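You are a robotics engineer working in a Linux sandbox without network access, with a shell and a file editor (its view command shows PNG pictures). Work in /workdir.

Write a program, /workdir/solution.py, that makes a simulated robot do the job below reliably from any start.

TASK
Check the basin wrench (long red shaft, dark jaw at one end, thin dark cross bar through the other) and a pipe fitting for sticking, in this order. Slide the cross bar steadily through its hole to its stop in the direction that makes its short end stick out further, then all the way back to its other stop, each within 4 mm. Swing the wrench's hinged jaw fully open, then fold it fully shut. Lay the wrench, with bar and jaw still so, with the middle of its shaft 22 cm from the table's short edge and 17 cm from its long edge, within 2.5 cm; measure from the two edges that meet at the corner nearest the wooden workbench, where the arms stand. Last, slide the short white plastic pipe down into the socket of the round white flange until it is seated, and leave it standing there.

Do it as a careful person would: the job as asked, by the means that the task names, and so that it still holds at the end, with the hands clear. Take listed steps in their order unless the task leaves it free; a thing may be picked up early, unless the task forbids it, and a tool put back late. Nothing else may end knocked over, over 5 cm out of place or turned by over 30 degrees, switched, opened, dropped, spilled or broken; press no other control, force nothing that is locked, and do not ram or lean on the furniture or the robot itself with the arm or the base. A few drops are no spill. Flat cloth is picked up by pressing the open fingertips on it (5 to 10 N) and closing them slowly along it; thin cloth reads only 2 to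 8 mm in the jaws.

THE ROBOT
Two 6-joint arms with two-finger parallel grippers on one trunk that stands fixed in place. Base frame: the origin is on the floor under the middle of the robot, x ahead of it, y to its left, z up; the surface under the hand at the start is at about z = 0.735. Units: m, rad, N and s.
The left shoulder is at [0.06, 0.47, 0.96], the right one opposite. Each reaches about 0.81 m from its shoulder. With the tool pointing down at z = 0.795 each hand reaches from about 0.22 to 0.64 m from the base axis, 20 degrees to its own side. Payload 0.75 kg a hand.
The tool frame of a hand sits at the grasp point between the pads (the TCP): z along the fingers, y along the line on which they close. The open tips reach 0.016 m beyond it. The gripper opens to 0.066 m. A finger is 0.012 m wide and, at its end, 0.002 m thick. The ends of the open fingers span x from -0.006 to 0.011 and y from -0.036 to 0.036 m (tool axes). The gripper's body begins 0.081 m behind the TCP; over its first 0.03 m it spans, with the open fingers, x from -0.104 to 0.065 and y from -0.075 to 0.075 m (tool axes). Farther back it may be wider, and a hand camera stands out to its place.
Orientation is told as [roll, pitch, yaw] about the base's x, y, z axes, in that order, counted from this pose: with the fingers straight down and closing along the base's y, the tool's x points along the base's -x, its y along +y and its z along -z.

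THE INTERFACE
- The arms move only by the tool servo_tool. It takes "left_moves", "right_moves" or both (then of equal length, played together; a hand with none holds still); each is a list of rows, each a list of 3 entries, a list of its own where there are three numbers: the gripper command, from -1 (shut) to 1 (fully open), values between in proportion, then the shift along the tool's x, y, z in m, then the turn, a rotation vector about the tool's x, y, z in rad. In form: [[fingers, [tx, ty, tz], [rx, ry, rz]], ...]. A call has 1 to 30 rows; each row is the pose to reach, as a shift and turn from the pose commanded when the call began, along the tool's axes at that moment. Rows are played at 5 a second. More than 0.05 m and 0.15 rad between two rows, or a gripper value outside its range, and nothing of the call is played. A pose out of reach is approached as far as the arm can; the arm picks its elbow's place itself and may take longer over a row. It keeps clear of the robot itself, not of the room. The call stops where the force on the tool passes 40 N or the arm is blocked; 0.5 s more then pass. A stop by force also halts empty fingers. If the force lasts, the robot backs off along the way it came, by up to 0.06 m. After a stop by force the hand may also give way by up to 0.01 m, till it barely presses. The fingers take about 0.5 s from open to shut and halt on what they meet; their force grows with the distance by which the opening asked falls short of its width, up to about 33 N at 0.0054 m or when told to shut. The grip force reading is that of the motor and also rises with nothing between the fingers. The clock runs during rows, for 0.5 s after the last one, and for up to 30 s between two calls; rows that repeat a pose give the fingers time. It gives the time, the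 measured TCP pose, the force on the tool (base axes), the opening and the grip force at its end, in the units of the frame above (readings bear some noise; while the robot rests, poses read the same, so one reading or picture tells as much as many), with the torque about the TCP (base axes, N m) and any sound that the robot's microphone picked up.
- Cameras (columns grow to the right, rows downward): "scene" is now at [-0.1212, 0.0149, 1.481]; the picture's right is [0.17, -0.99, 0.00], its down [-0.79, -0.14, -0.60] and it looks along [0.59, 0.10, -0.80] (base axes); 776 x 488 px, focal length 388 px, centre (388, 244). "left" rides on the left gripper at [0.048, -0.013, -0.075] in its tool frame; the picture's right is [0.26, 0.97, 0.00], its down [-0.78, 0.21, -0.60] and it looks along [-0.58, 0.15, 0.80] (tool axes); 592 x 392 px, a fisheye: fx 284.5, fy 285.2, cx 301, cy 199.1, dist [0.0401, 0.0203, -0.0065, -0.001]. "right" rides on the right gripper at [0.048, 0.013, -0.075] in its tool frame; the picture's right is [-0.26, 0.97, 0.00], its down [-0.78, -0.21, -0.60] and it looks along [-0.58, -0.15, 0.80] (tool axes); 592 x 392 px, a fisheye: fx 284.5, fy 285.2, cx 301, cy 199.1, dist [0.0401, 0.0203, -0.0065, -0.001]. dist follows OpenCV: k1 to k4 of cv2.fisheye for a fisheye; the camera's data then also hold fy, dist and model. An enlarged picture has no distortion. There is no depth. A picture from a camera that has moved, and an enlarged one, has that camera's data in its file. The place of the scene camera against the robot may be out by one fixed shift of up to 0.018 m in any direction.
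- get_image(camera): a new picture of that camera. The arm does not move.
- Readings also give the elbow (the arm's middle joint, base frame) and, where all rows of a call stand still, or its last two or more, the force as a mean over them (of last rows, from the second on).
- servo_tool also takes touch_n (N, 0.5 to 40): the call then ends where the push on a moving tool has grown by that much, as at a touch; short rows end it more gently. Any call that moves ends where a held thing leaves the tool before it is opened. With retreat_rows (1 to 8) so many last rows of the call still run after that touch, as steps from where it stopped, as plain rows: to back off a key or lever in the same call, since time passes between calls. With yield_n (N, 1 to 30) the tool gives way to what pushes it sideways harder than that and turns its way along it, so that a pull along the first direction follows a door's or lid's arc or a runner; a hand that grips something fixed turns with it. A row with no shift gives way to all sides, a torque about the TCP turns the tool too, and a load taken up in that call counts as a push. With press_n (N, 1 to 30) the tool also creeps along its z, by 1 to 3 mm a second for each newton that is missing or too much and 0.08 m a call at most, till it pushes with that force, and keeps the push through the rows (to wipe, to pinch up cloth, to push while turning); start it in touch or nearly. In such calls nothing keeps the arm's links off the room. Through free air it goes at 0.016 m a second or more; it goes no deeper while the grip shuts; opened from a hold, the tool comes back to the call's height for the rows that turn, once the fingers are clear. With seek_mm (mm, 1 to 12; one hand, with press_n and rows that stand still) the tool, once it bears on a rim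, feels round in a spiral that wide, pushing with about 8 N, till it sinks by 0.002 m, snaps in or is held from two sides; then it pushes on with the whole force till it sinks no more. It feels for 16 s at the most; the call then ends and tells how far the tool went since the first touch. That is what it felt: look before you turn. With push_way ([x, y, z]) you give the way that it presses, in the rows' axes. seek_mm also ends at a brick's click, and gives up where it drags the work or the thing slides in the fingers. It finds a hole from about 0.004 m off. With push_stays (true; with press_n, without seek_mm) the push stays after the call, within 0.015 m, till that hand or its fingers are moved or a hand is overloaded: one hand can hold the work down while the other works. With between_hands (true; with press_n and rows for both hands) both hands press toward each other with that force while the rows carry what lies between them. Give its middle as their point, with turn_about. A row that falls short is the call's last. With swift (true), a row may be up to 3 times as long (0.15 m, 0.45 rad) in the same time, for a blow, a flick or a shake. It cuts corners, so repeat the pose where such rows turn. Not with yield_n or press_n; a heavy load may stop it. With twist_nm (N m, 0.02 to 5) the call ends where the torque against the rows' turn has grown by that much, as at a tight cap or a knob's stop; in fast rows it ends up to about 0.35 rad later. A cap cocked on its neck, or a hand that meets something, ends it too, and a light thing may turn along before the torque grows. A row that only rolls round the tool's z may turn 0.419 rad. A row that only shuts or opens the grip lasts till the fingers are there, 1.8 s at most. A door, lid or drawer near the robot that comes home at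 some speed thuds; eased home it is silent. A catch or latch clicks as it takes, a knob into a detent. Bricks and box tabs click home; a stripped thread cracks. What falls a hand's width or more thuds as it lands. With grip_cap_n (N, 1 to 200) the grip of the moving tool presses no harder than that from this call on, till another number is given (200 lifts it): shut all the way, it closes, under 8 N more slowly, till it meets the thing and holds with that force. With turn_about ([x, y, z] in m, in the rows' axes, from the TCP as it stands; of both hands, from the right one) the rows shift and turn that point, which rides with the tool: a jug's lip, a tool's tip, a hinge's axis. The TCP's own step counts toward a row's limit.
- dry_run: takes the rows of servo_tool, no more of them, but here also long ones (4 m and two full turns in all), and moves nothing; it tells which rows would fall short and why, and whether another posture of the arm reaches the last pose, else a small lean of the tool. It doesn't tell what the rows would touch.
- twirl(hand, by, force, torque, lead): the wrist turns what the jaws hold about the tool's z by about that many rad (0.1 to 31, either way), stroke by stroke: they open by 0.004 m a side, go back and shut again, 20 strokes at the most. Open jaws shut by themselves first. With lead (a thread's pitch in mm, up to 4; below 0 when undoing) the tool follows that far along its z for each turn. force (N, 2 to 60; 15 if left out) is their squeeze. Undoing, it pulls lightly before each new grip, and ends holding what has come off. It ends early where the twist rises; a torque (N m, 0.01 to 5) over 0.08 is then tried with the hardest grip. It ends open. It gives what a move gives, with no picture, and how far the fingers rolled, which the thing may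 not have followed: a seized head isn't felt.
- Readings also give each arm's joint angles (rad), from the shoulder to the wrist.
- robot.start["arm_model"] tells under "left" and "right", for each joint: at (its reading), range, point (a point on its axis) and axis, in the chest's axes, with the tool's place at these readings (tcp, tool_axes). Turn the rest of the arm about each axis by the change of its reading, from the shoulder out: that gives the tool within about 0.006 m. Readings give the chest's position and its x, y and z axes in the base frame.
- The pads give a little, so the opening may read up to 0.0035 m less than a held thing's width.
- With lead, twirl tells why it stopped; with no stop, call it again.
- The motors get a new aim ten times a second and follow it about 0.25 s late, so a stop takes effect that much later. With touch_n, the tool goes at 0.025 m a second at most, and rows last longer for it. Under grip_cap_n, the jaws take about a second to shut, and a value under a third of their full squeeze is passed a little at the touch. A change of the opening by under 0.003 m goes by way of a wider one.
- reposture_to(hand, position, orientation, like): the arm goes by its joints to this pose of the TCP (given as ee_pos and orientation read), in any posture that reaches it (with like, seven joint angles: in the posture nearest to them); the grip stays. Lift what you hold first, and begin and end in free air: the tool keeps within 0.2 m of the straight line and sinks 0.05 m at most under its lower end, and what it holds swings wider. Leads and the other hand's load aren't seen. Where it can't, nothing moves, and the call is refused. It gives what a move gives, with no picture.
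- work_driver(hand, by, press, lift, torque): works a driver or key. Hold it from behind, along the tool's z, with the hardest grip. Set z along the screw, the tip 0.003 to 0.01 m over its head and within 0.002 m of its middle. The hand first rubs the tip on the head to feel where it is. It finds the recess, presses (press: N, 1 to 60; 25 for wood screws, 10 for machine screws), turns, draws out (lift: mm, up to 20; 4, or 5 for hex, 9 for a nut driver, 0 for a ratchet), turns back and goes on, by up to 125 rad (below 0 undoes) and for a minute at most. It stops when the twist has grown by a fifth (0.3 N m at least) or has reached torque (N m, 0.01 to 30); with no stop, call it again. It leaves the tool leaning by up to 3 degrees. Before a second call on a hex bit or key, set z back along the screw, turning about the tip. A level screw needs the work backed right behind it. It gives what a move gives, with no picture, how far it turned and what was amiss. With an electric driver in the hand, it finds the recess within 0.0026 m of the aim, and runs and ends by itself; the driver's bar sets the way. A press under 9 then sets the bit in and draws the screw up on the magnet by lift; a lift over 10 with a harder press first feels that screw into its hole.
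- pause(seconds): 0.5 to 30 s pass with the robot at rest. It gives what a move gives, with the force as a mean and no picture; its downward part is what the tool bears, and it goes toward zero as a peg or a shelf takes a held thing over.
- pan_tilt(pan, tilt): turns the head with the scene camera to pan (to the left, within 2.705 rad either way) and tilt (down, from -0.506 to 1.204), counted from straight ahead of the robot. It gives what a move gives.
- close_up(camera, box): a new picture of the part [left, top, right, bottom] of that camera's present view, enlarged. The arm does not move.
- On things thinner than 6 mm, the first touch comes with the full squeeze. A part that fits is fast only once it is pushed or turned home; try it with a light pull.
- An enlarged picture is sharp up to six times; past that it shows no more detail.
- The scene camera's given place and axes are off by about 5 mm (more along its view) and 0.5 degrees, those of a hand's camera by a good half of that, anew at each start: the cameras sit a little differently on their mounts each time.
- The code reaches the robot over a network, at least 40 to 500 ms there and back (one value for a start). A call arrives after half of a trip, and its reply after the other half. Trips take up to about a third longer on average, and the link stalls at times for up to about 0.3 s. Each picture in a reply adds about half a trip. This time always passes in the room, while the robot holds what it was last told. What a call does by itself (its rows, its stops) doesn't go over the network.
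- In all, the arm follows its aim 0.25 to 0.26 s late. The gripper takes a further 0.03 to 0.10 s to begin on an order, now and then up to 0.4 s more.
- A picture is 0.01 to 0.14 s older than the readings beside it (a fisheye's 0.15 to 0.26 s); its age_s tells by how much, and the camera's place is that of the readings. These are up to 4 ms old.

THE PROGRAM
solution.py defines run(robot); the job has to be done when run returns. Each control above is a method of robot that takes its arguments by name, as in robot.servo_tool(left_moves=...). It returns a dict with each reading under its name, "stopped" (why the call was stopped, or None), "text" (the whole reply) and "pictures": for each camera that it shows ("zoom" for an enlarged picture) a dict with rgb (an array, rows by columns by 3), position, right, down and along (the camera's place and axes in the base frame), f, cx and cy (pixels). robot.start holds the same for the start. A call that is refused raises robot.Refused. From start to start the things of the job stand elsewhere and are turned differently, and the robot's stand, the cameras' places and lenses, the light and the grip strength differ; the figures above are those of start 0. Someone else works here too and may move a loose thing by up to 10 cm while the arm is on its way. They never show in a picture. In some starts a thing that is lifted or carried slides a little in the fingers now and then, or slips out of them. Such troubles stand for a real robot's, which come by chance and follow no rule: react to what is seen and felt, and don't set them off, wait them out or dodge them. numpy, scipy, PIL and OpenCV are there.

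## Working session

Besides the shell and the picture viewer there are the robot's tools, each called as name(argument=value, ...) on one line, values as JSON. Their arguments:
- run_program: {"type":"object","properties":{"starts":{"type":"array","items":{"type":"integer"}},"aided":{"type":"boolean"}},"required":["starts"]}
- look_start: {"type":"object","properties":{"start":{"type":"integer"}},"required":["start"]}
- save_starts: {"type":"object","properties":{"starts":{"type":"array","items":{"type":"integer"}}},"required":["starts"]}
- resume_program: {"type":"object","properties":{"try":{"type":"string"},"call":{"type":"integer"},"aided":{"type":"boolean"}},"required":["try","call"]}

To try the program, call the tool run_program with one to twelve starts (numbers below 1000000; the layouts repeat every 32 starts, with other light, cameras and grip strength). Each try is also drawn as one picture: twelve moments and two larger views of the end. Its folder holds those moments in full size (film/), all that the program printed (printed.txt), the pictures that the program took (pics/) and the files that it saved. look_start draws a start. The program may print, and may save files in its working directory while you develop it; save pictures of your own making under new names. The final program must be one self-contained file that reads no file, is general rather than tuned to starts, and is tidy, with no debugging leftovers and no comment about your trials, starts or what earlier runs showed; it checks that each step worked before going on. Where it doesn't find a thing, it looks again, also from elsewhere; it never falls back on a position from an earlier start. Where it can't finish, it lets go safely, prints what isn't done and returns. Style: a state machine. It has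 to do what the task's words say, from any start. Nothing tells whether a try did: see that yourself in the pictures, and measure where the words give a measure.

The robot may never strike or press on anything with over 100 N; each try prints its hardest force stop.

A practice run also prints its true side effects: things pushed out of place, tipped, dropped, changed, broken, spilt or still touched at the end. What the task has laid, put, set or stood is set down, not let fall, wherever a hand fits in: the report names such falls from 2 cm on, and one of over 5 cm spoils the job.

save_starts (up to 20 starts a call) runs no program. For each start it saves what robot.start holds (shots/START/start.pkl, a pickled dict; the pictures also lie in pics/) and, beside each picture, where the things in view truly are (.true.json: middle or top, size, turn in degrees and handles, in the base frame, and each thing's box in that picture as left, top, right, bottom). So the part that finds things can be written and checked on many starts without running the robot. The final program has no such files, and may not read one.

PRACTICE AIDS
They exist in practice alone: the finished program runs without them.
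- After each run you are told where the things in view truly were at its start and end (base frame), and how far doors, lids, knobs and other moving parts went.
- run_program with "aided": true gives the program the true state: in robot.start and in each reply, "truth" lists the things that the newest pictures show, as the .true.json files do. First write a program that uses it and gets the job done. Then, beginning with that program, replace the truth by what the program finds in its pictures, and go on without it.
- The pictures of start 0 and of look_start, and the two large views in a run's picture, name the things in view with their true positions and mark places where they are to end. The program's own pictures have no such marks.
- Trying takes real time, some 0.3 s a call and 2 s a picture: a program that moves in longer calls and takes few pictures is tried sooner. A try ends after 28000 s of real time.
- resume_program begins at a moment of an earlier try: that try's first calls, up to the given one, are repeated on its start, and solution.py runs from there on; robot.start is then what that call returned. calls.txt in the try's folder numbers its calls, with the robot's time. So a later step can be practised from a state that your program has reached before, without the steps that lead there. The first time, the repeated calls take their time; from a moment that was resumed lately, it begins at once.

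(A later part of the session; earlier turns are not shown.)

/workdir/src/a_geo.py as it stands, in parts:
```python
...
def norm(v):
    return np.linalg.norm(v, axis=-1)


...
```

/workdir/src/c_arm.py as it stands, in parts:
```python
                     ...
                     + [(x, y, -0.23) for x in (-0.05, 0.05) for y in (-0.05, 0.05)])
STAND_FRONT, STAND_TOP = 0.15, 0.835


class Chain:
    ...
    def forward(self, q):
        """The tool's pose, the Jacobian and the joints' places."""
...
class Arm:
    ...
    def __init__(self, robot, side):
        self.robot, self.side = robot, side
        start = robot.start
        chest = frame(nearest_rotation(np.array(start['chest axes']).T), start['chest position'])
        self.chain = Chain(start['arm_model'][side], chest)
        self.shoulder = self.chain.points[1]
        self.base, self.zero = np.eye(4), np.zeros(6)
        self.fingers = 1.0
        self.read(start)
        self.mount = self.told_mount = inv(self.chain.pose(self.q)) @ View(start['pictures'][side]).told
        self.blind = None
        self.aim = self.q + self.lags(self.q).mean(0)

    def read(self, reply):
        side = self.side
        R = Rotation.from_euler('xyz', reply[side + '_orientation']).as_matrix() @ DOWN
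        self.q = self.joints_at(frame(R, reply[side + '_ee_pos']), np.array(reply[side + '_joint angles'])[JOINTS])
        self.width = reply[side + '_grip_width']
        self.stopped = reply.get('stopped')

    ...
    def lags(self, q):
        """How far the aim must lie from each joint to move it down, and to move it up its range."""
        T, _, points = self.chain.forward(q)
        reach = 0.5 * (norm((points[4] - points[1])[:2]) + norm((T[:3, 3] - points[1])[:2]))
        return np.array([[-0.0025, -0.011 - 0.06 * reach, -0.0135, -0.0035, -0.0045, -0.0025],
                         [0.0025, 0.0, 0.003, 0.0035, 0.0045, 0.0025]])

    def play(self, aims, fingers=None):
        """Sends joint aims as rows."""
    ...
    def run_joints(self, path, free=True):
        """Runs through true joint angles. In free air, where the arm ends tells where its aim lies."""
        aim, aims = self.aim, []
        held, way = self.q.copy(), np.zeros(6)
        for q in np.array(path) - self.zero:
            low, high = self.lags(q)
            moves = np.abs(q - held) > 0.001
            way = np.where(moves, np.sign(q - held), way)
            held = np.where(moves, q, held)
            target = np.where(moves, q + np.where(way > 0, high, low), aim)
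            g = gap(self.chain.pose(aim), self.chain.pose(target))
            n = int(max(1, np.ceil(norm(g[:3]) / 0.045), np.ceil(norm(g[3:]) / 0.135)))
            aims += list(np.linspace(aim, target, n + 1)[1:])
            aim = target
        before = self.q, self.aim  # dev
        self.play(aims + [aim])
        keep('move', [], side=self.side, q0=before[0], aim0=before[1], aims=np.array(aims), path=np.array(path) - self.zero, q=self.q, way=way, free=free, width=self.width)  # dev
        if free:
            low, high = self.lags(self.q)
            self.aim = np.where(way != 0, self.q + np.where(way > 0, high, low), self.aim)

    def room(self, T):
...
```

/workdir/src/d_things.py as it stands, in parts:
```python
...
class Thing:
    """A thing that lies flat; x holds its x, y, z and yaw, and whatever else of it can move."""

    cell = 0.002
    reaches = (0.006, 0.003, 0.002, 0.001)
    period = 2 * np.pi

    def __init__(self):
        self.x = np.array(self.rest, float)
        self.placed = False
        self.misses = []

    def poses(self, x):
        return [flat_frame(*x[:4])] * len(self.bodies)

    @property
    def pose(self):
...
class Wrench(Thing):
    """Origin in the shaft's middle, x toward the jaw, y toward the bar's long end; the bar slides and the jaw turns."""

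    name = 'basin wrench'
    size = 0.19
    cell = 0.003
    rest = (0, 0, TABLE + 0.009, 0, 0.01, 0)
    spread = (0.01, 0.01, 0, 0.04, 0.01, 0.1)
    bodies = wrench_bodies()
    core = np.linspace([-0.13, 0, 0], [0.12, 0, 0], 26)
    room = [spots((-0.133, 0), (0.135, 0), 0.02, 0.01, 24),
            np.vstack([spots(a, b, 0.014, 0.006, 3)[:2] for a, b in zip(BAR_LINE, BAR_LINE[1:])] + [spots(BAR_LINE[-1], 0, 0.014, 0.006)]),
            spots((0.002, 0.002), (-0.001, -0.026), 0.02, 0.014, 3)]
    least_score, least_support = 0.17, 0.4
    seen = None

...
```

```bash
cd /workdir; cat src/g_job.py
```

```text
# ---------------------------------------------------------------- the job

CALIBRATION_VIEWS = [(0.24, 0, 0, 0), (0.24, 0.9, -0.3, 0), (0.26, 1.2, -0.2, -0.35), (0.22, 0.3, -0.5, 0.3), (0.28, -0.3, 0, -0.3),
                     (0.24, -1.0, -0.2, 0.3), (0.22, -0.8, -0.4, 0), (0.26, 0, -0.6, 0)]
SLACK = {SLIDE: 0.0025, ANGLE: np.radians(4)}
BAR_OVERSHOOT, JAW_OVERSHOOT = 0.005, np.radians(4)
GOAL_SLACK = 0.016
FLANGE_LEEWAY = 0.04
PIPE_BOX = (100, 0, 500, 200)
TRIES = 7


class Job:
    """A state machine: each state does a piece of work and returns the next state."""

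    def __init__(self, robot):
        self.robot = robot
        self.arms = [Arm(robot, side) for side in ('left', 'right')]
        self.bench = Bench(robot)
        self.wrench, self.flange, self.pipe = self.bench.things
        self.planner = Planner(self.bench, [])
        self.steps = {self.slide_bar_out: 'slide the cross bar out to its stop',
                      self.slide_bar_back: 'slide the cross bar back to its other stop',
                      self.swing_jaw: 'swing the jaw open and fold it shut',
                      self.lay_wrench: 'lay the wrench at its place',
                      self.seat_pipe: 'seat the pipe in the flange'}
        self.done = set()
        self.visits = collections.Counter()
        self.out = list(self.arms)
        self.in_hand = None
        self.flange_home = None
        self.pipe_may_stand = False

    def run(self):
        self.run_from(self.set_up)  # dev
    def run_from(self, state):  # dev
        state = self.set_up  # final
        while state is not None:
            checkpoint(self, state.__name__)  # dev
            self.visits[state] += 1
            if self.visits[state] > TRIES * (4 if state in (self.survey, self.recover) else 1):
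                state = self.give_up
            log('==', state.__name__, report(self.robot))  # dev
            try:
                state = state()
                save_kept()  # dev
            except (Trouble, self.robot.Refused) as trouble:
                print('Trouble:', trouble)
                save_kept()  # dev
                state = self.recover

    def next_step(self):
        return next((step for step in self.steps if step not in self.done), self.check_all)

    def finish(self, step):
        self.done.add(step)
        self.planner.tried.clear()

    # ------------------------------------------------------------ states

    def set_up(self):
        """Finds the table, the wrench and its goal; each try looks another way."""
        bench = self.bench
        self.park()
        bench.find_table((0.0, 0.3, -0.3)[(self.visits[self.set_up] - 1) % 3])
        tiles = bench.tiles()
        if not bench.find(self.wrench, tiles, bench.middles, 0.25):
            raise Trouble('the wrench is not found')
        bench.find_goal(tiles)
        bench.find(self.flange, tiles, bench.middles, 0.25)
        return self.calibrate

    def calibrate(self):
        """Calibrates the arms that reach the work, and lines them up with the scene camera by the things that both see."""
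        bench = self.bench
        for arm in self.arms:
            if arm in self.planner.arms or norm((bench.goal - arm.shoulder)[:2]) > 0.7:
                continue
            marks = [(thing, thing.x) for thing in (self.wrench, self.flange) if bench.confirm(thing)]
            target = (bench.goal + self.wrench.x[:3]) / 2
            poses = [arm.viewpoint(target, *view) for view in CALIBRATION_VIEWS]
            views = [self.look_from(arm, T) for T in poses if T is not None]
            self.park()
            if len(views) < 6 or not arm.calibrate(views):
                raise Trouble('the %s arm could not be calibrated' % arm.side)
            self.line_up(arm, views, [thing for thing, x in marks if bench.confirm(thing) and norm((thing.x - x)[:2]) < 0.003])
            self.planner.arms.append(arm)
        return self.survey

    def survey(self):
        """Finds where everything lies now."""
        bench = self.bench
        self.park()
        tiles = bench.tiles()
        for thing in bench.things:
            if thing is self.pipe and self.pipe_may_stand and self.pipe_stands():
                continue
            if not bench.confirm(thing) and not (bench.find(thing, tiles, bench.middles, 0.25) and bench.confirm(thing)):
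                self.sweep(thing)
        if self.flange_home is None or norm((self.flange.x - self.flange_home)[:2]) > FLANGE_LEEWAY + 0.008:
            self.flange_home = self.flange.x
        bench.map_clutter(tiles)
        return self.next_step()

    def slide_bar_out(self):
        return self.slide_bar(self.slide_bar_out, BAR_TRAVEL, BAR_TRAVEL + BAR_OVERSHOOT)

    def slide_bar_back(self):
        return self.slide_bar(self.slide_bar_back, 0.0, -BAR_OVERSHOOT)

    def swing_jaw(self):
        """Swings the jaw to its open stop and back in one grip, for it does not stay open by itself."""
        wrench = self.wrench
        plan = self.plan_with_room(lambda x: self.planner.swinging(x, JAW_TRAVEL + JAW_OVERSHOOT))
        arm, T = plan.arm, self.approach(plan)
        self.grasp(plan, T)
        self.in_hand = None
        arm.follow(jaw_stroke(wrench.x, T, JAW_TRAVEL + JAW_OVERSHOOT), free=False)
        log('   stroke', arm.width, report(self.robot))  # dev
        wrench.x[ANGLE] = JAW_TRAVEL
        seen = wrench.track([arm.look()]) or self.bench.confirm(wrench)
        wrench.x[ANGLE] = wrap(yaw_of(arm.pose @ inv(plan.hold)) - wrench.x[3])
        log('   open', seen, np.degrees(wrench.x[ANGLE]).round(1), report(self.robot))  # dev
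        opened = seen and self.holds(plan) and abs(wrench.x[ANGLE] - JAW_TRAVEL) < SLACK[ANGLE]
        arm.follow(jaw_stroke(wrench.x, arm.pose, -JAW_OVERSHOOT), free=False)
        log('   stroke', arm.width, report(self.robot))  # dev
        if self.ends_at(plan, ANGLE, 0.0) and opened:
            self.finish(self.swing_jaw)
        return self.next_step()

    def lay_wrench(self):
        """Clears the wrench's place of the pipe and the flange, then carries it there."""
        planner, wrench, flange, pipe = self.planner, self.wrench, self.flange, self.pipe
        _, berth = planner.berth(self.flange_home)
        if berth is None:
            raise Trouble('the wrench cannot be carried to its place')
        log('berth', round(_, 2), ((berth[:2] - self.bench.goal[:2]) * 1000).round(), np.degrees(berth[3]).round())  # dev
        taken = wrench.discs(berth) + [0, 0, 0, 0.006]
        moves = [(wrench, berth)]
        if disc_gap(flange.discs(top=False), taken) < -0.002:
            options = planner.places(flange, self.flange_home, FLANGE_LEEWAY, 0.004, 0)
            moves.insert(0, (flange, planner.free_place(flange, options, taken, but=(wrench, pipe))[1]))
            taken = np.vstack([taken, flange.discs(moves[0][1])])
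        if disc_gap(pipe.discs(top=False), taken) < 0.002:
            moves.insert(0, (pipe, self.pipe_place(taken)[1]))
        for thing, target in moves:
            self.carry(thing, target)
        return self.check_wrench

    def check_wrench(self):
        """Makes sure of the bar, the jaw and the wrench's place."""
        wrench = self.wrench
        for j, step, point in ((SLIDE, self.slide_bar_back, (-0.115, -0.005, 0)), (ANGLE, self.swing_jaw, (0.13, -0.01, 0))):
            self.inspect(apply(wrench.pose, point), j)
            if wrench.x[j] > SLACK[j]:
                self.done.discard(step)
        self.park()
        if not self.bench.confirm(wrench):
            raise Trouble('the wrench is not where it was laid')
        if self.wrench_lies_right() and self.next_step() == self.lay_wrench:
            self.finish(self.lay_wrench)
        return self.survey

    def seat_pipe(self):
        planner, pipe = self.planner, self.pipe
        plan = planner.seating_cost()(pipe.x)
        if plan.cost > 2.0:
            cost, place = self.pipe_place(np.zeros((0, 4)))
            if cost < plan.cost - 0.5:
                self.carry(pipe, place)
                return self.seat_pipe
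        self.grasp(plan, self.approach(plan))
        self.insert(plan.arm, inv(plan.hold))
        return self.check_all

    def check_all(self):
        """With the hands clear, makes sure that everything holds."""
        self.park()
        if not self.pipe_stands():
            raise Trouble('the pipe is not seated')
        if not (self.bench.confirm(self.wrench) and self.wrench_lies_right()):
            self.done.discard(self.lay_wrench)
            raise Trouble('the wrench is not at its place')
        print('The job is done.')

    def recover(self):
        self.free_hands()
        if self.bench.goal is None:
            return self.set_up
        return self.survey if self.visits[self.survey] else self.calibrate

    def give_up(self):
        try:
            self.free_hands()
            self.park()
        except (Trouble, self.robot.Refused) as trouble:
            print('Trouble:', trouble)
        print('Not done:', '; '.join(text for step, text in self.steps.items() if step not in self.done) or 'the last check')

    # ------------------------------------------------------------ looking

    def look_from(self, arm, T):
        self.bring(arm, T)
        return arm.look()

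    def line_up(self, arm, views, things):
        """Shifts and turns an arm's frame so that it has these things where the scene camera has them."""
        for thing in things:
            seen = copy.copy(thing)
            if seen.track(views, radius=0.04):
                yaw = thing.x[3] - seen.x[3]
                arm.base = flat_frame(*thing.x[:3], yaw) @ frame(p=-seen.x[:3])
                log('lined up', arm.side, thing.name, ((thing.x - seen.x)[:4] * 1000).round(1))  # dev
                return
        raise Trouble('the %s arm could not be lined up with the scene camera' % arm.side)

    def sweep(self, thing):
        """Looks for a thing with the hands' cameras, all over the table within reach, the nearest places first."""
        bench = self.bench
        targets = [bench.goal + (dx, dy, 0) for dx in (-0.17, 0, 0.17) for dy in np.arange(-2, 3) * 0.17]
        for target in sorted(targets, key=lambda p: norm((p - thing.x[:3])[:2])):
            arm = min(self.planner.arms, key=lambda a: norm(a.shoulder - target))
            T = arm.viewpoint(target, 0.25) if bench.table.inside(target) > -0.03 else None
            if T is not None and bench.find(thing, [self.look_from(arm, T)], [target], 0.14):
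                return
        raise Trouble('the %s is not found' % thing.name)

    def inspect(self, point, j):
        """Measures the bar or the jaw from close by."""
        wrench = self.wrench
        options = [(arm.cost([T]) + (arm not in self.out), arm, T) for arm in self.planner.arms for yaw in (0, 0.7, -0.7)
                   for T in [arm.viewpoint(point, 0.19, yaw)] if T is not None]
        for _, arm, T in sorted(options, key=first_of)[:3]:
            if wrench.track([self.look_from(arm, T)]) and wrench.seen[j]:
                return
        raise Trouble('the wrench is unclear')

    def wrench_lies_right(self):
        log('off goal', ((self.wrench.x[:2] - self.bench.goal[:2]) * 1000).round(1))  # dev
        return norm(self.wrench.x[:2] - self.bench.goal[:2]) < GOAL_SLACK

    def pipe_stands(self):
        """Tells, and keeps in mind, whether the scene camera shows the pipe seated."""
        flange = self.flange
        view = self.bench.look(flange.x, 0.14)
        keep('stands', [view], x=flange.x)  # dev
        self.done.discard(self.seat_pipe)
        for dx, dy in itertools.product((0, -0.006, 0.006), repeat=2):
            fit = Fit([view], STANDING, standing_poses, np.r_[flange.x[:2] + (dx, dy), 0, 0, 0], STANDING_SPREAD, flange.reaches)
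            log('   stands', (fit.x * 1000).round(1), [round(float(fit.support(b)), 2) for b in range(3)])  # dev
            if fit.support(0) > 0.5 and fit.support(2) > 0.6 and abs(fit.x[2]) < 0.003:
                self.done.add(self.seat_pipe)
                self.pipe.x = np.r_[fit.x[:2], self.pipe.x[2:]]
                return True
        return False

    # ------------------------------------------------------------ moving

    def bring(self, arm, T):
        """Takes an empty hand to a pose, with the other arm out of the way."""
        self.park(but=arm)
        far = arm not in self.out
        self.out = [arm]
        arm.travel(T, 0.22 if far else 0.14 if self.pipe_may_stand else 0.07)

    def park(self, but=None):
        for arm in [arm for arm in self.out if arm is not but]:
            arm.travel(frame(DOWN, (0.3, np.sign(arm.shoulder[1]) * 0.55, 1.05)), 0.25)
            self.out.remove(arm)

    def approach(self, plan):
        """Hovers over a grip till the hand's camera shows that the thing lies still under it. Gives the grip's pose."""
        if plan.arm is None:
            raise Trouble('no hand can take a grip that is needed')
        arm, thing = plan.arm, plan.thing
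        T = thing.poses(thing.x)[plan.part] @ plan.hold
        log('plan', thing.name, plan.part, round(plan.cost, 2), arm.side, np.degrees(arm.joint_path([T])[0]).round())  # dev
        self.planner.tried.append((arm, T))
        for _ in range(5):
            if not thing.track([self.look_from(arm, raised(T, HOVER))]):
                thing.misses.append(thing.x)
                raise Trouble('the %s is not where it was' % thing.name)
            last, T = T, thing.poses(thing.x)[plan.part] @ plan.hold
            if norm(gap(last, T)[:3]) < 0.005:
                return T
        raise Trouble('the %s does not lie still' % thing.name)

    def grasp(self, plan, T):
        arm = plan.arm
        arm.grip(plan.grip.opening)
        arm.go(raised(T, 0.03))
        for height in (0.02, 0.01, 0):
            arm.go(raised(T, height), 0.005, free=height > 0)
            log('   down', (gap(raised(T, height), arm.pose) * 1000).round(1))  # dev
            if arm.pose[2, 3] - T[2, 3] > height + 0.004:
                raise Trouble('the fingers came down on something')
        arm.grip(0)
        log('   held', arm.width, (gap(T, arm.pose) * 1000).round(1), report(self.robot))  # dev
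        if not self.holds(plan):
            raise Trouble('the fingers missed the %s' % plan.thing.name)
        self.in_hand = plan, T

    def let_go(self, arm, opening, way=Z):
        arm.grip(opening)
        self.in_hand = None
        arm.go(shifted(arm.pose, way * HOVER), 0.012)
        arm.grip(OPEN)

    def holds(self, plan):
        return abs(plan.arm.width - plan.grip.width) < 0.004

    def slide_bar(self, step, stop, beyond):
        """Slides the bar against a stop in one even stroke."""
        wrench = self.wrench
        plan = self.plan_with_room(lambda x: self.planner.sliding(x, beyond))
        T = self.approach(plan)
        self.grasp(plan, T)
        self.in_hand = None
        plan.arm.follow(bar_stroke(wrench.x, T, beyond), free=False)
        log('   stroke', (gap(bar_stroke(wrench.x, T, beyond)[-1], plan.arm.pose) * 1000).round(1), plan.arm.width, report(self.robot))  # dev
        if self.ends_at(plan, SLIDE, stop):
            self.finish(step)
        return self.next_step()

    def ends_at(self, plan, j, stop):
        """Lets go of the bar or the jaw, and tells whether it is seen at this stop."""
        wrench, point = self.wrench, plan.arm.pose[:3, 3]
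        wrench.x[j] = stop
        self.let_go(plan.arm, plan.grip.opening)
        if not (wrench.track([plan.arm.look()]) and wrench.seen[j]):
            self.inspect(point, j)
        return abs(wrench.x[j] - stop) < SLACK[j]

    def plan_with_room(self, plan_at):
        """The plan for some work on the wrench. Where that is cramped, it is first carried to a better place, well off its goal."""
        wrench, planner = self.wrench, self.planner
        plan = plan_at(wrench.x)
        if plan.cost > 1.8:
            options = [x for x in planner.places(wrench, wrench.x, 0.2, 0.02, 0.7) if norm(x[:2] - self.bench.goal[:2]) > 0.045]
            cost, place = planner.free_place(wrench, options, np.zeros((0, 4)), lambda x: plan_at(x).cost,
                                             lambda x: 0.5 * planner.swinging(x, JAW_TRAVEL).cost)
            log('room', round(plan.cost, 2), round(cost, 2), place)  # dev
            if cost < plan.cost - 0.2:
                self.carry(wrench, place)
                return plan_at(wrench.x)
        return plan

    def pipe_place(self, avoid):
        seating = self.planner.seating_cost()
        options = self.planner.places(self.pipe, self.pipe.x, 0.26, 0.02, 1.5)
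        return self.planner.free_place(self.pipe, options, avoid, lambda x: seating(x).cost)

    def carry(self, thing, target):
        """Carries a thing low over the table and sets it down."""
        if target is None:
            raise Trouble('there is no place for the %s' % thing.name)
        plan = self.planner.carrying(thing, target)
        arm, T = plan.arm, self.approach(plan)
        way = np.vstack([thing.discs(x, top=False) for x in np.linspace(thing.x, target, 12)]) + [0, 0, LIFT - 0.004, 0]
        lift = LIFT if self.bench.crowding(way, thing) < 1.0 else BOSS_TOP + LIFT
        self.grasp(plan, T)
        E = raised(flat_frame(*target[:4]) @ plan.hold, arm.pose[2, 3] - T[2, 3])
        arm.follow(between(T, raised(T, lift), 0.004) + between(raised(T, lift), raised(E, lift), 0.01, 0.05))
        self.in_hand = plan, E
        log('   carried', lift, arm.width, report(self.robot))  # dev
        arm.go(raised(E, 0.006), 0.004)
        arm.go(raised(E, -0.0015), 0.0025, free=False)
        log('   set', (gap(E, arm.pose) * 1000).round(1), report(self.robot))  # dev
        self.let_go(arm, plan.grip.opening)
        thing.x = np.r_[target[:4], thing.x[4:]]
        if not thing.track([arm.look()]):
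            raise Trouble('the %s is not where it was set down' % thing.name)

    def insert(self, arm, G):
        """Stands the held pipe (at the pose G in the tool's frame) over the socket, lines it up by sight and slides it in."""
        flange = self.flange
        _, T = self.planner.seat(arm, inv(G))
        G = held_frame(G, T)
        arm.go(raised(arm.pose, 0.035), 0.007)
        arm.travel(raised(T, 0.05), 0.045, apply(G, Pipe.bodies[0][0][0]))
        for height in (0.012, 0.003, 0.003):
            view = arm.look(PIPE_BOX)
            G = self.sight_pipe(arm, view, G)
            socket = self.sight_socket(arm, view, G)
            log('   off', ((apply(arm.pose @ G, X * PIPE_LENGTH / 2) - socket - Z * BOSS_TOP) * 1000).round(1), report(self.robot))  # dev
            keep('insert', [view], G=G, tool=arm.pose, socket=socket, mount=arm.mount)  # dev
            arm.go(plumb(arm.pose, G, socket + Z * (BOSS_TOP + height)), 0.005, within=0.0005)
        T = arm.pose
        checkpoint(self, 'descent', arm=arm, G=G, socket=socket)  # dev
        arm.go(raised(T, -0.009), 0.0015, free=False)
        log('   entering', (gap(T, arm.pose) * 1000).round(1), report(self.robot))  # dev
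        if T[2, 3] - arm.pose[2, 3] < 0.006:
            raise Trouble('the pipe missed the socket')
        arm.go(raised(T, PLATE_TOP - BOSS_TOP - 0.006), 0.002, free=False)
        log('   in', (gap(T, arm.pose) * 1000).round(1), report(self.robot))  # dev
        keep('seated', [arm.look(PIPE_BOX)], G=G, tool=arm.pose, socket=socket, mount=arm.mount)  # dev
        self.pipe_may_stand = True
        self.let_go(arm, 0.045, -arm.pose[:3, 2])
        arm.go(raised(arm.pose, 0.07))

    def sight_pipe(self, arm, view, G):
        """The held pipe's pose in the tool's frame."""
        view = copy.copy(view)
        view.pose = arm.mount

        def poses(x):
            return [G @ frame(turn([0, x[3], x[4]]), x[:3])]

        fits = [Fit([view], Pipe.bodies, poses, [along, 0, 0, tilt, 0], [0.006, 0.0006, 0.001, 0.03, 0.01], (0.004, 0.002, 0.001, 0.0005))
                for along in (0, -0.008, 0.008, -0.016, 0.016) for tilt in (0, -0.1, 0.1)]
        fit = max(fits, key=lambda f: f.support() - 0.03 * (f is not fits[0]))
        log('   pipe', (fit.x * 1000).round(1), round(float(fit.support()), 2))  # dev
        if fit.support() < 0.6:
            raise Trouble('the pipe is not in the fingers as it should be')
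        return poses(fit.x)[0]

    def sight_socket(self, arm, view, G):
        """The flange's origin."""
        flange = self.flange
        bodies = flange.bodies + [Pipe.bodies[0][:1]]
        fits = [Fit([view], bodies, lambda x: flange.poses(x) + [view.pose @ inv(arm.mount) @ G], flange.x + (dx, dy, 0, 0),
                    (0.005, 0.005, 0.001, 0), (0.004, 0.002, 0.001, 0.0005)) for dx, dy in itertools.product((0, -0.006, 0.006), repeat=2)]
        fit = max(fits, key=lambda f: f.support(1))
        log('   socket', ((fit.x - flange.x) * 1000).round(1), [round(float(fit.support(b)), 2) for b in range(2)])  # dev
        if fit.support(1) < 0.6:
            raise Trouble('the flange is not where it was')
        flange.x = np.r_[fit.x[:2], flange.x[2:]]
        return fit.x[:3]

    def free_hands(self):
        """Sets down what a hand holds, opens the fingers and lifts them clear."""
        held, self.in_hand = self.in_hand, None
        if held is not None and held[0].arm.width > held[0].grip.width - 0.004:
            plan, T = held
            arm = plan.arm
            load = apply(inv(plan.hold), np.vstack([part[0] for part in plan.thing.bodies[0]]))
            if norm(gap(arm.pose, T)[3:]) > 0.8:
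                arm.go(raised(arm.pose, 0.04), 0.005)
                arm.travel(raised(T, 0.03), 0.045, load)
            arm.go(raised(T, max(0.0, arm.pose[2, 3] - T[2, 3])), 0.01)
            arm.go(T, 0.003, free=False)
        for arm in self.out:
            if arm.fingers < 1:
                self.let_go(arm, max(arm.width + 0.015, 0.03))


def held_frame(G, T):
    """The held pipe's pose in the tool's frame, with +x toward the end that is down at the tool's pose T, and y along the tool's."""
    axis = G[:3, 0] * -np.sign((T @ G)[2, 0])
    return frame(np.array([axis, Y, np.cross(axis, Y)]).T, G[:3, 3])


def plumb(T, G, end):
    """The tool's pose near T at which the held pipe hangs straight down with its lower end at a point."""
    P = T @ G
    T = frame(turn(np.cross(P[:3, 0], -Z)) @ T[:3, :3], T[:3, 3])
    return shifted(T, end - apply(T @ G, X * PIPE_LENGTH / 2))


def run(robot):
    robot = Spy(robot)  # dev
    Job(robot).run()
```

```bash
cd /workdir; cp -r src scratch/src_v1; python3 - <<'EOF'
import re
def sub(path, old, new, count=1):
    s = open(path).read()
    assert s.count(old) >= 1, (path, old)
    if count == 1: assert s.count(old) == 1, (path, old, s.count(old))
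    open(path, 'w').write(s.replace(old, new))

# ---- arm
sub('src/c_arm.py', """        self.fingers = 1.0
        self.read(start)""", """        self.fingers, self.weight = 1.0, 0.0
        self.read(start)""")
sub('src/c_arm.py', """        T, _, points = self.chain.forward(q)
        reach = 0.5 * (norm((points[4] - points[1])[:2]) + norm((T[:3, 3] - points[1])[:2]))
        return np.array([[-0.0025, -0.011 - 0.06 * reach, -0.0135, -0.0035, -0.0045, -0.0025],
                         [0.0025, 0.0, 0.003, 0.0035, 0.0045, 0.0025]])
""", """        T, J, points = self.chain.forward(q)
        reach = 0.5 * (norm((points[4] - points[1])[:2]) + norm((T[:3, 3] - points[1])[:2]))
        return np.array([[-0.003, -0.013 - 0.06 * reach, -0.0115, -0.0015, -0.003, -0.0015],
                         [0.003, 0.002, 0.001, 0.0015, 0.003, 0.0015]]) + np.outer([0.008, 0.003], J[2] * self.weight)
""")
sub('src/c_arm.py', """            self.aim = np.where(way != 0, self.q + np.where(way > 0, high, low), self.aim)
""", """            self.aim = self.aim + (way != 0) * TRUST * (self.q + np.where(way > 0, high, low) - self.aim)

    def relax(self):
        \"\"\"Stops pushing on whatever the hand bears on.\"\"\"
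        self.play(list(np.linspace(self.aim, self.q + self.lags(self.q).mean(0), 3)[1:]))
""")
sub('src/c_arm.py', """STAND_FRONT, STAND_TOP = 0.15, 0.835
""", """STAND_FRONT, STAND_TOP = 0.15, 0.835
TRUST = np.array([0.6, 0.6, 0.6, 0.3, 0.3, 0.3])
""")
# ---- things
sub('src/d_things.py', """    period = 2 * np.pi

    def __init__""", """    period = 2 * np.pi
    weight = 0.0

    def __init__""")
sub('src/d_things.py', """    cell = 0.003
    rest =""", """    cell = 0.003
    weight = 5.0
    rest =""")
EOF
cat scratch/e3.py; cat scratch/s4.py; cat tools/sum.sh; cat tools/dev.py
```

```text
def run(robot):
    global log
    D = restore(Spy(robot), '/workdir/runs/022_start9/ck_260_descent.pkl')
    job, arm, G = D['job'], D['arm'], D['G']; R = job.robot; s = arm.side
    log = lambda *a: None
    c = lambda n: np.array(SEEN[n]['centre'])
    T0 = arm.pose
    for r_, a, seek in [(2, 0, 4), (2, 90, 4), (2, 180, 4), (2, 270, 4), (3.5, 45, 5), (3.5, 135, 5), (3.5, 225, 5), (3.5, 315, 5), (5, 45, 7), (5, 225, 7)]:
        want = r_ / 1000 * np.array([np.cos(np.radians(a)), np.sin(np.radians(a)), 0])
        for k in range(3):
            view = arm.look(PIPE_BOX)
            try: G = job.sight_pipe(arm, view, G)
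            except Trouble as t: print(t)
            T = plumb(arm.pose, G, apply(arm.pose @ G, X * PIPE_LENGTH / 2))
            d = c('socket flange') + want - c('white pipe stub'); d[2] = 0.826 - c('white pipe stub')[2]
            T = shifted(T, arm.pose[:3, 3] - T[:3, 3] + d)
            arm.go(T, 0.005, within=0.0005)
        arm.look(PIPE_BOX); T = arm.pose; F0 = c('socket flange')
        print('TRIAL', r_, a, 'true off', ((c('white pipe stub') - F0) * 1000).round(), 'tilt', SEEN['white pipe stub']['tilt'], end=' ')
        t0 = R.pause(seconds=0.5)['t']
        r = R.servo_tool(**{s + '_moves': [[-1, [0, 0, 0], [0, 0, 0]]] * 10}, press_n=8, seek_mm=seek, push_way=(T[:3, :3].T @ -Z).tolist())
        arm.read(r); arm.aim = arm.q.copy(); arm.look(PIPE_BOX)
        print('->', (gap(T, arm.pose) * 1000).round(), 'Pz', c('white pipe stub')[2], 'tilt', SEEN['white pipe stub']['tilt'], 'F moved', ((c('socket flange') - F0) * 1000).round(), round(r['t'] - t0), 's', r['stopped'].split(':')[1][:50])
        arm.go(raised(arm.pose, 0.836 - c('white pipe stub')[2]), 0.004)
import sys; sys.path.insert(0,'tools'); sys.path.insert(0,'scratch'); from s3 import *
def load(s):
    r=FakeRobot(s); b=Bench(r); b.table.x,b.goal,b.lift,xs,b.clutter,vs=pickle.load(open(f'scratch/bench{s}.pkl','rb'))
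    for t,x in zip(b.things,xs): t.x=x
    V=[]
    for d in vs: v=View.__new__(View); v.__dict__.update(d); V.append(v)
    arms=[a for a in (Arm(r,'left'),Arm(r,'right')) if norm((a.shoulder-b.goal)[:2])<0.7]
    return b,V,Planner(b,arms)
def show(p):
    if p.arm is None: return 'NONE'
    T=p.thing.poses(p.thing.x)[p.part]@p.hold; q=p.arm.joint_path([T]); 
    return f"{p.cost:.2f} {p.arm.side} tilt {np.degrees(np.arccos(-T[2,2])):.0f} q {q and np.degrees(q[0]).round()}"
if __name__=='__main__':
  ims=[]
  for s in (33,37,60,50,54,42):
    b,V,P=load(s); w=b.wrench; t=time.time(); print(s)
    print(' out',show(P.sliding(w.x,0.035)),'\n jaw',show(P.swinging(w.x,1.1)),round(time.time()-t,1)); t=time.time()
    w.x[4:]=0; c,x=P.berth(b.flange.x); print(' berth',round(c,2),((x[:2]-b.goal[:2])*1000).round(),np.degrees(x[3]).round(),show(P.carrying(w,x)),round(time.time()-t,1)); t=time.time()
    seat=P.seating_cost(); print(' seat',show(seat(b.pipe.x)),round(time.time()-t,1)); t=time.time()
    c,xp=P.free_place(b.pipe,P.places(b.pipe,b.pipe.x,0.24,0.02,1.5),w.discs(x),lambda x:seat(x).cost); print(' pipe',round(c,2),show(P.carrying(b.pipe,xp)),round(time.time()-t,1))
    ims.append(draw(b,V,[(w.discs(x),(255,0,0)),(b.pipe.discs(xp),(0,160,160))]))
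  save('scratch/a.png',grid(ims,3))
#!/bin/bash
for d in "$@"; do for r in /workdir/runs/$d*; do echo "#### $(basename $r)"; grep -E "^(==|Trouble|plan|room|berth|Not|The job|Traceback|.*Error)" $r/printed.txt | grep -v -E "^== (set_up|calibrate|recover)" | cut -c1-${W:-130}; done; done
import sys, glob, json, os
for _f in sorted(glob.glob('/workdir/src/[a-z]_*.py')): exec(compile(''.join('\n' if l.endswith('# final\n') else l for l in open(_f)), _f, 'exec'))
def save(path, im): cv2.imwrite(path, np.ascontiguousarray(np.clip(im,0,255).astype(np.uint8)[..., ::-1]) if im.ndim == 3 else im)
def grid(ims, cols, w=None):
    if w: ims = [cv2.resize(i, (w, int(i.shape[0]*w/i.shape[1])), interpolation=cv2.INTER_AREA) for i in ims]
    H = max(i.shape[0] for i in ims); W = max(i.shape[1] for i in ims); rows = (len(ims)+cols-1)//cols
    out = np.zeros((H*rows, W*cols, 3), np.uint8)
    for k, i in enumerate(ims):
        if i.ndim == 2: i = np.dstack([i]*3)
        out[k//cols*H:k//cols*H+i.shape[0], k%cols*W:k%cols*W+i.shape[1]] = i
    return out
def load_view(path):
    d = json.load(open(path[:-4]+'.json')); d['rgb'] = cv2.imread(path)[..., ::-1].copy(); return View(d)
def ortho(view, T, xr, yr, res):
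    xs = np.arange(xr[0], xr[1], res); ys = np.arange(yr[1], yr[0], -res); A, B = np.meshgrid(xs, ys)
    uv = view.project(apply(T, np.dstack([A, B, 0*A]))).astype(np.float32)
    return cv2.remap(view.rgb, uv[..., 0], uv[..., 1], cv2.INTER_CUBIC)
def marks(view, fit, v=0, scale=1):
    im = cv2.resize(view.rgb, None, fx=scale, fy=scale, interpolation=cv2.INTER_CUBIC)
    for m, h in zip(fit.marks, fit.hit):
        if m[0] == v: cv2.circle(im, tuple(((m[1:3]+0.5)*scale*8-4).astype(int).tolist()), 8, (0, 255, 0) if h > 0.4 else (0, 80, 255), -1, cv2.LINE_AA, 3)
    return im
def crop(im, uv, m=20, size=400):
    lo = uv.min(0)-m; hi = uv.max(0)+m; c = (lo+hi)/2; s = (hi-lo).max()
    M = np.array([[size/s, 0, size/2-c[0]*size/s], [0, size/s, size/2-c[1]*size/s]])
    return cv2.warpAffine(im, M, (size, size), flags=cv2.INTER_CUBIC)
def views_of(run, key='views'):
    D = pickle.load(open(f'/workdir/runs/{run}/log.pkl','rb')); out = []
    for d in D[key]:
        v = View.__new__(View); v.__dict__.update(d); v.white = whiteness(v.rgb); out.append(v)
    return out, D

_PICS = {}
def records(run, kind=None, name=None):
    """Kept records of a run, with their views loaded."""
    run = glob.glob(f'/workdir/runs/{run}*')[0]
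    out = []
    if run not in _PICS:
        _PICS[run] = [(p, json.load(open(p[:-4] + '.json'))) for p in sorted(glob.glob(run + '/pics/*zoom.png'))]
    for r in pickle.load(open(run + '/log.pkl', 'rb')):
        if (kind and r['kind'] != kind) or (name and r.get('name') != name): continue
        views = []
        for m in r['views']:
            v = View.__new__(View); v.__dict__.update(m); v.features = None; v.rgb = None
            for p, j in _PICS[run]:
                if abs(j['f'] - m['f']) < 0.2 and norm(np.array(j['position']) - m['told'][:3, 3]) < 0.0003 and norm(np.array(j['along']) - m['told'][:3, 2]) < 0.002:
                    rgb = cv2.imread(p)[..., ::-1].copy()
                    if int(rgb.astype(np.int64).sum()) == m['sum']: v.rgb, v.path = rgb, p; break
            if v.rgb is None: continue
            if m['blind'] is not None: v.blind = np.unpackbits(m['blind'])[:v.rgb[..., 0].size].reshape(v.rgb.shape[:2]) > 0
            views.append(v)
        out.append({**r, 'views': views, 'run': os.path.basename(run)})
    return out
```

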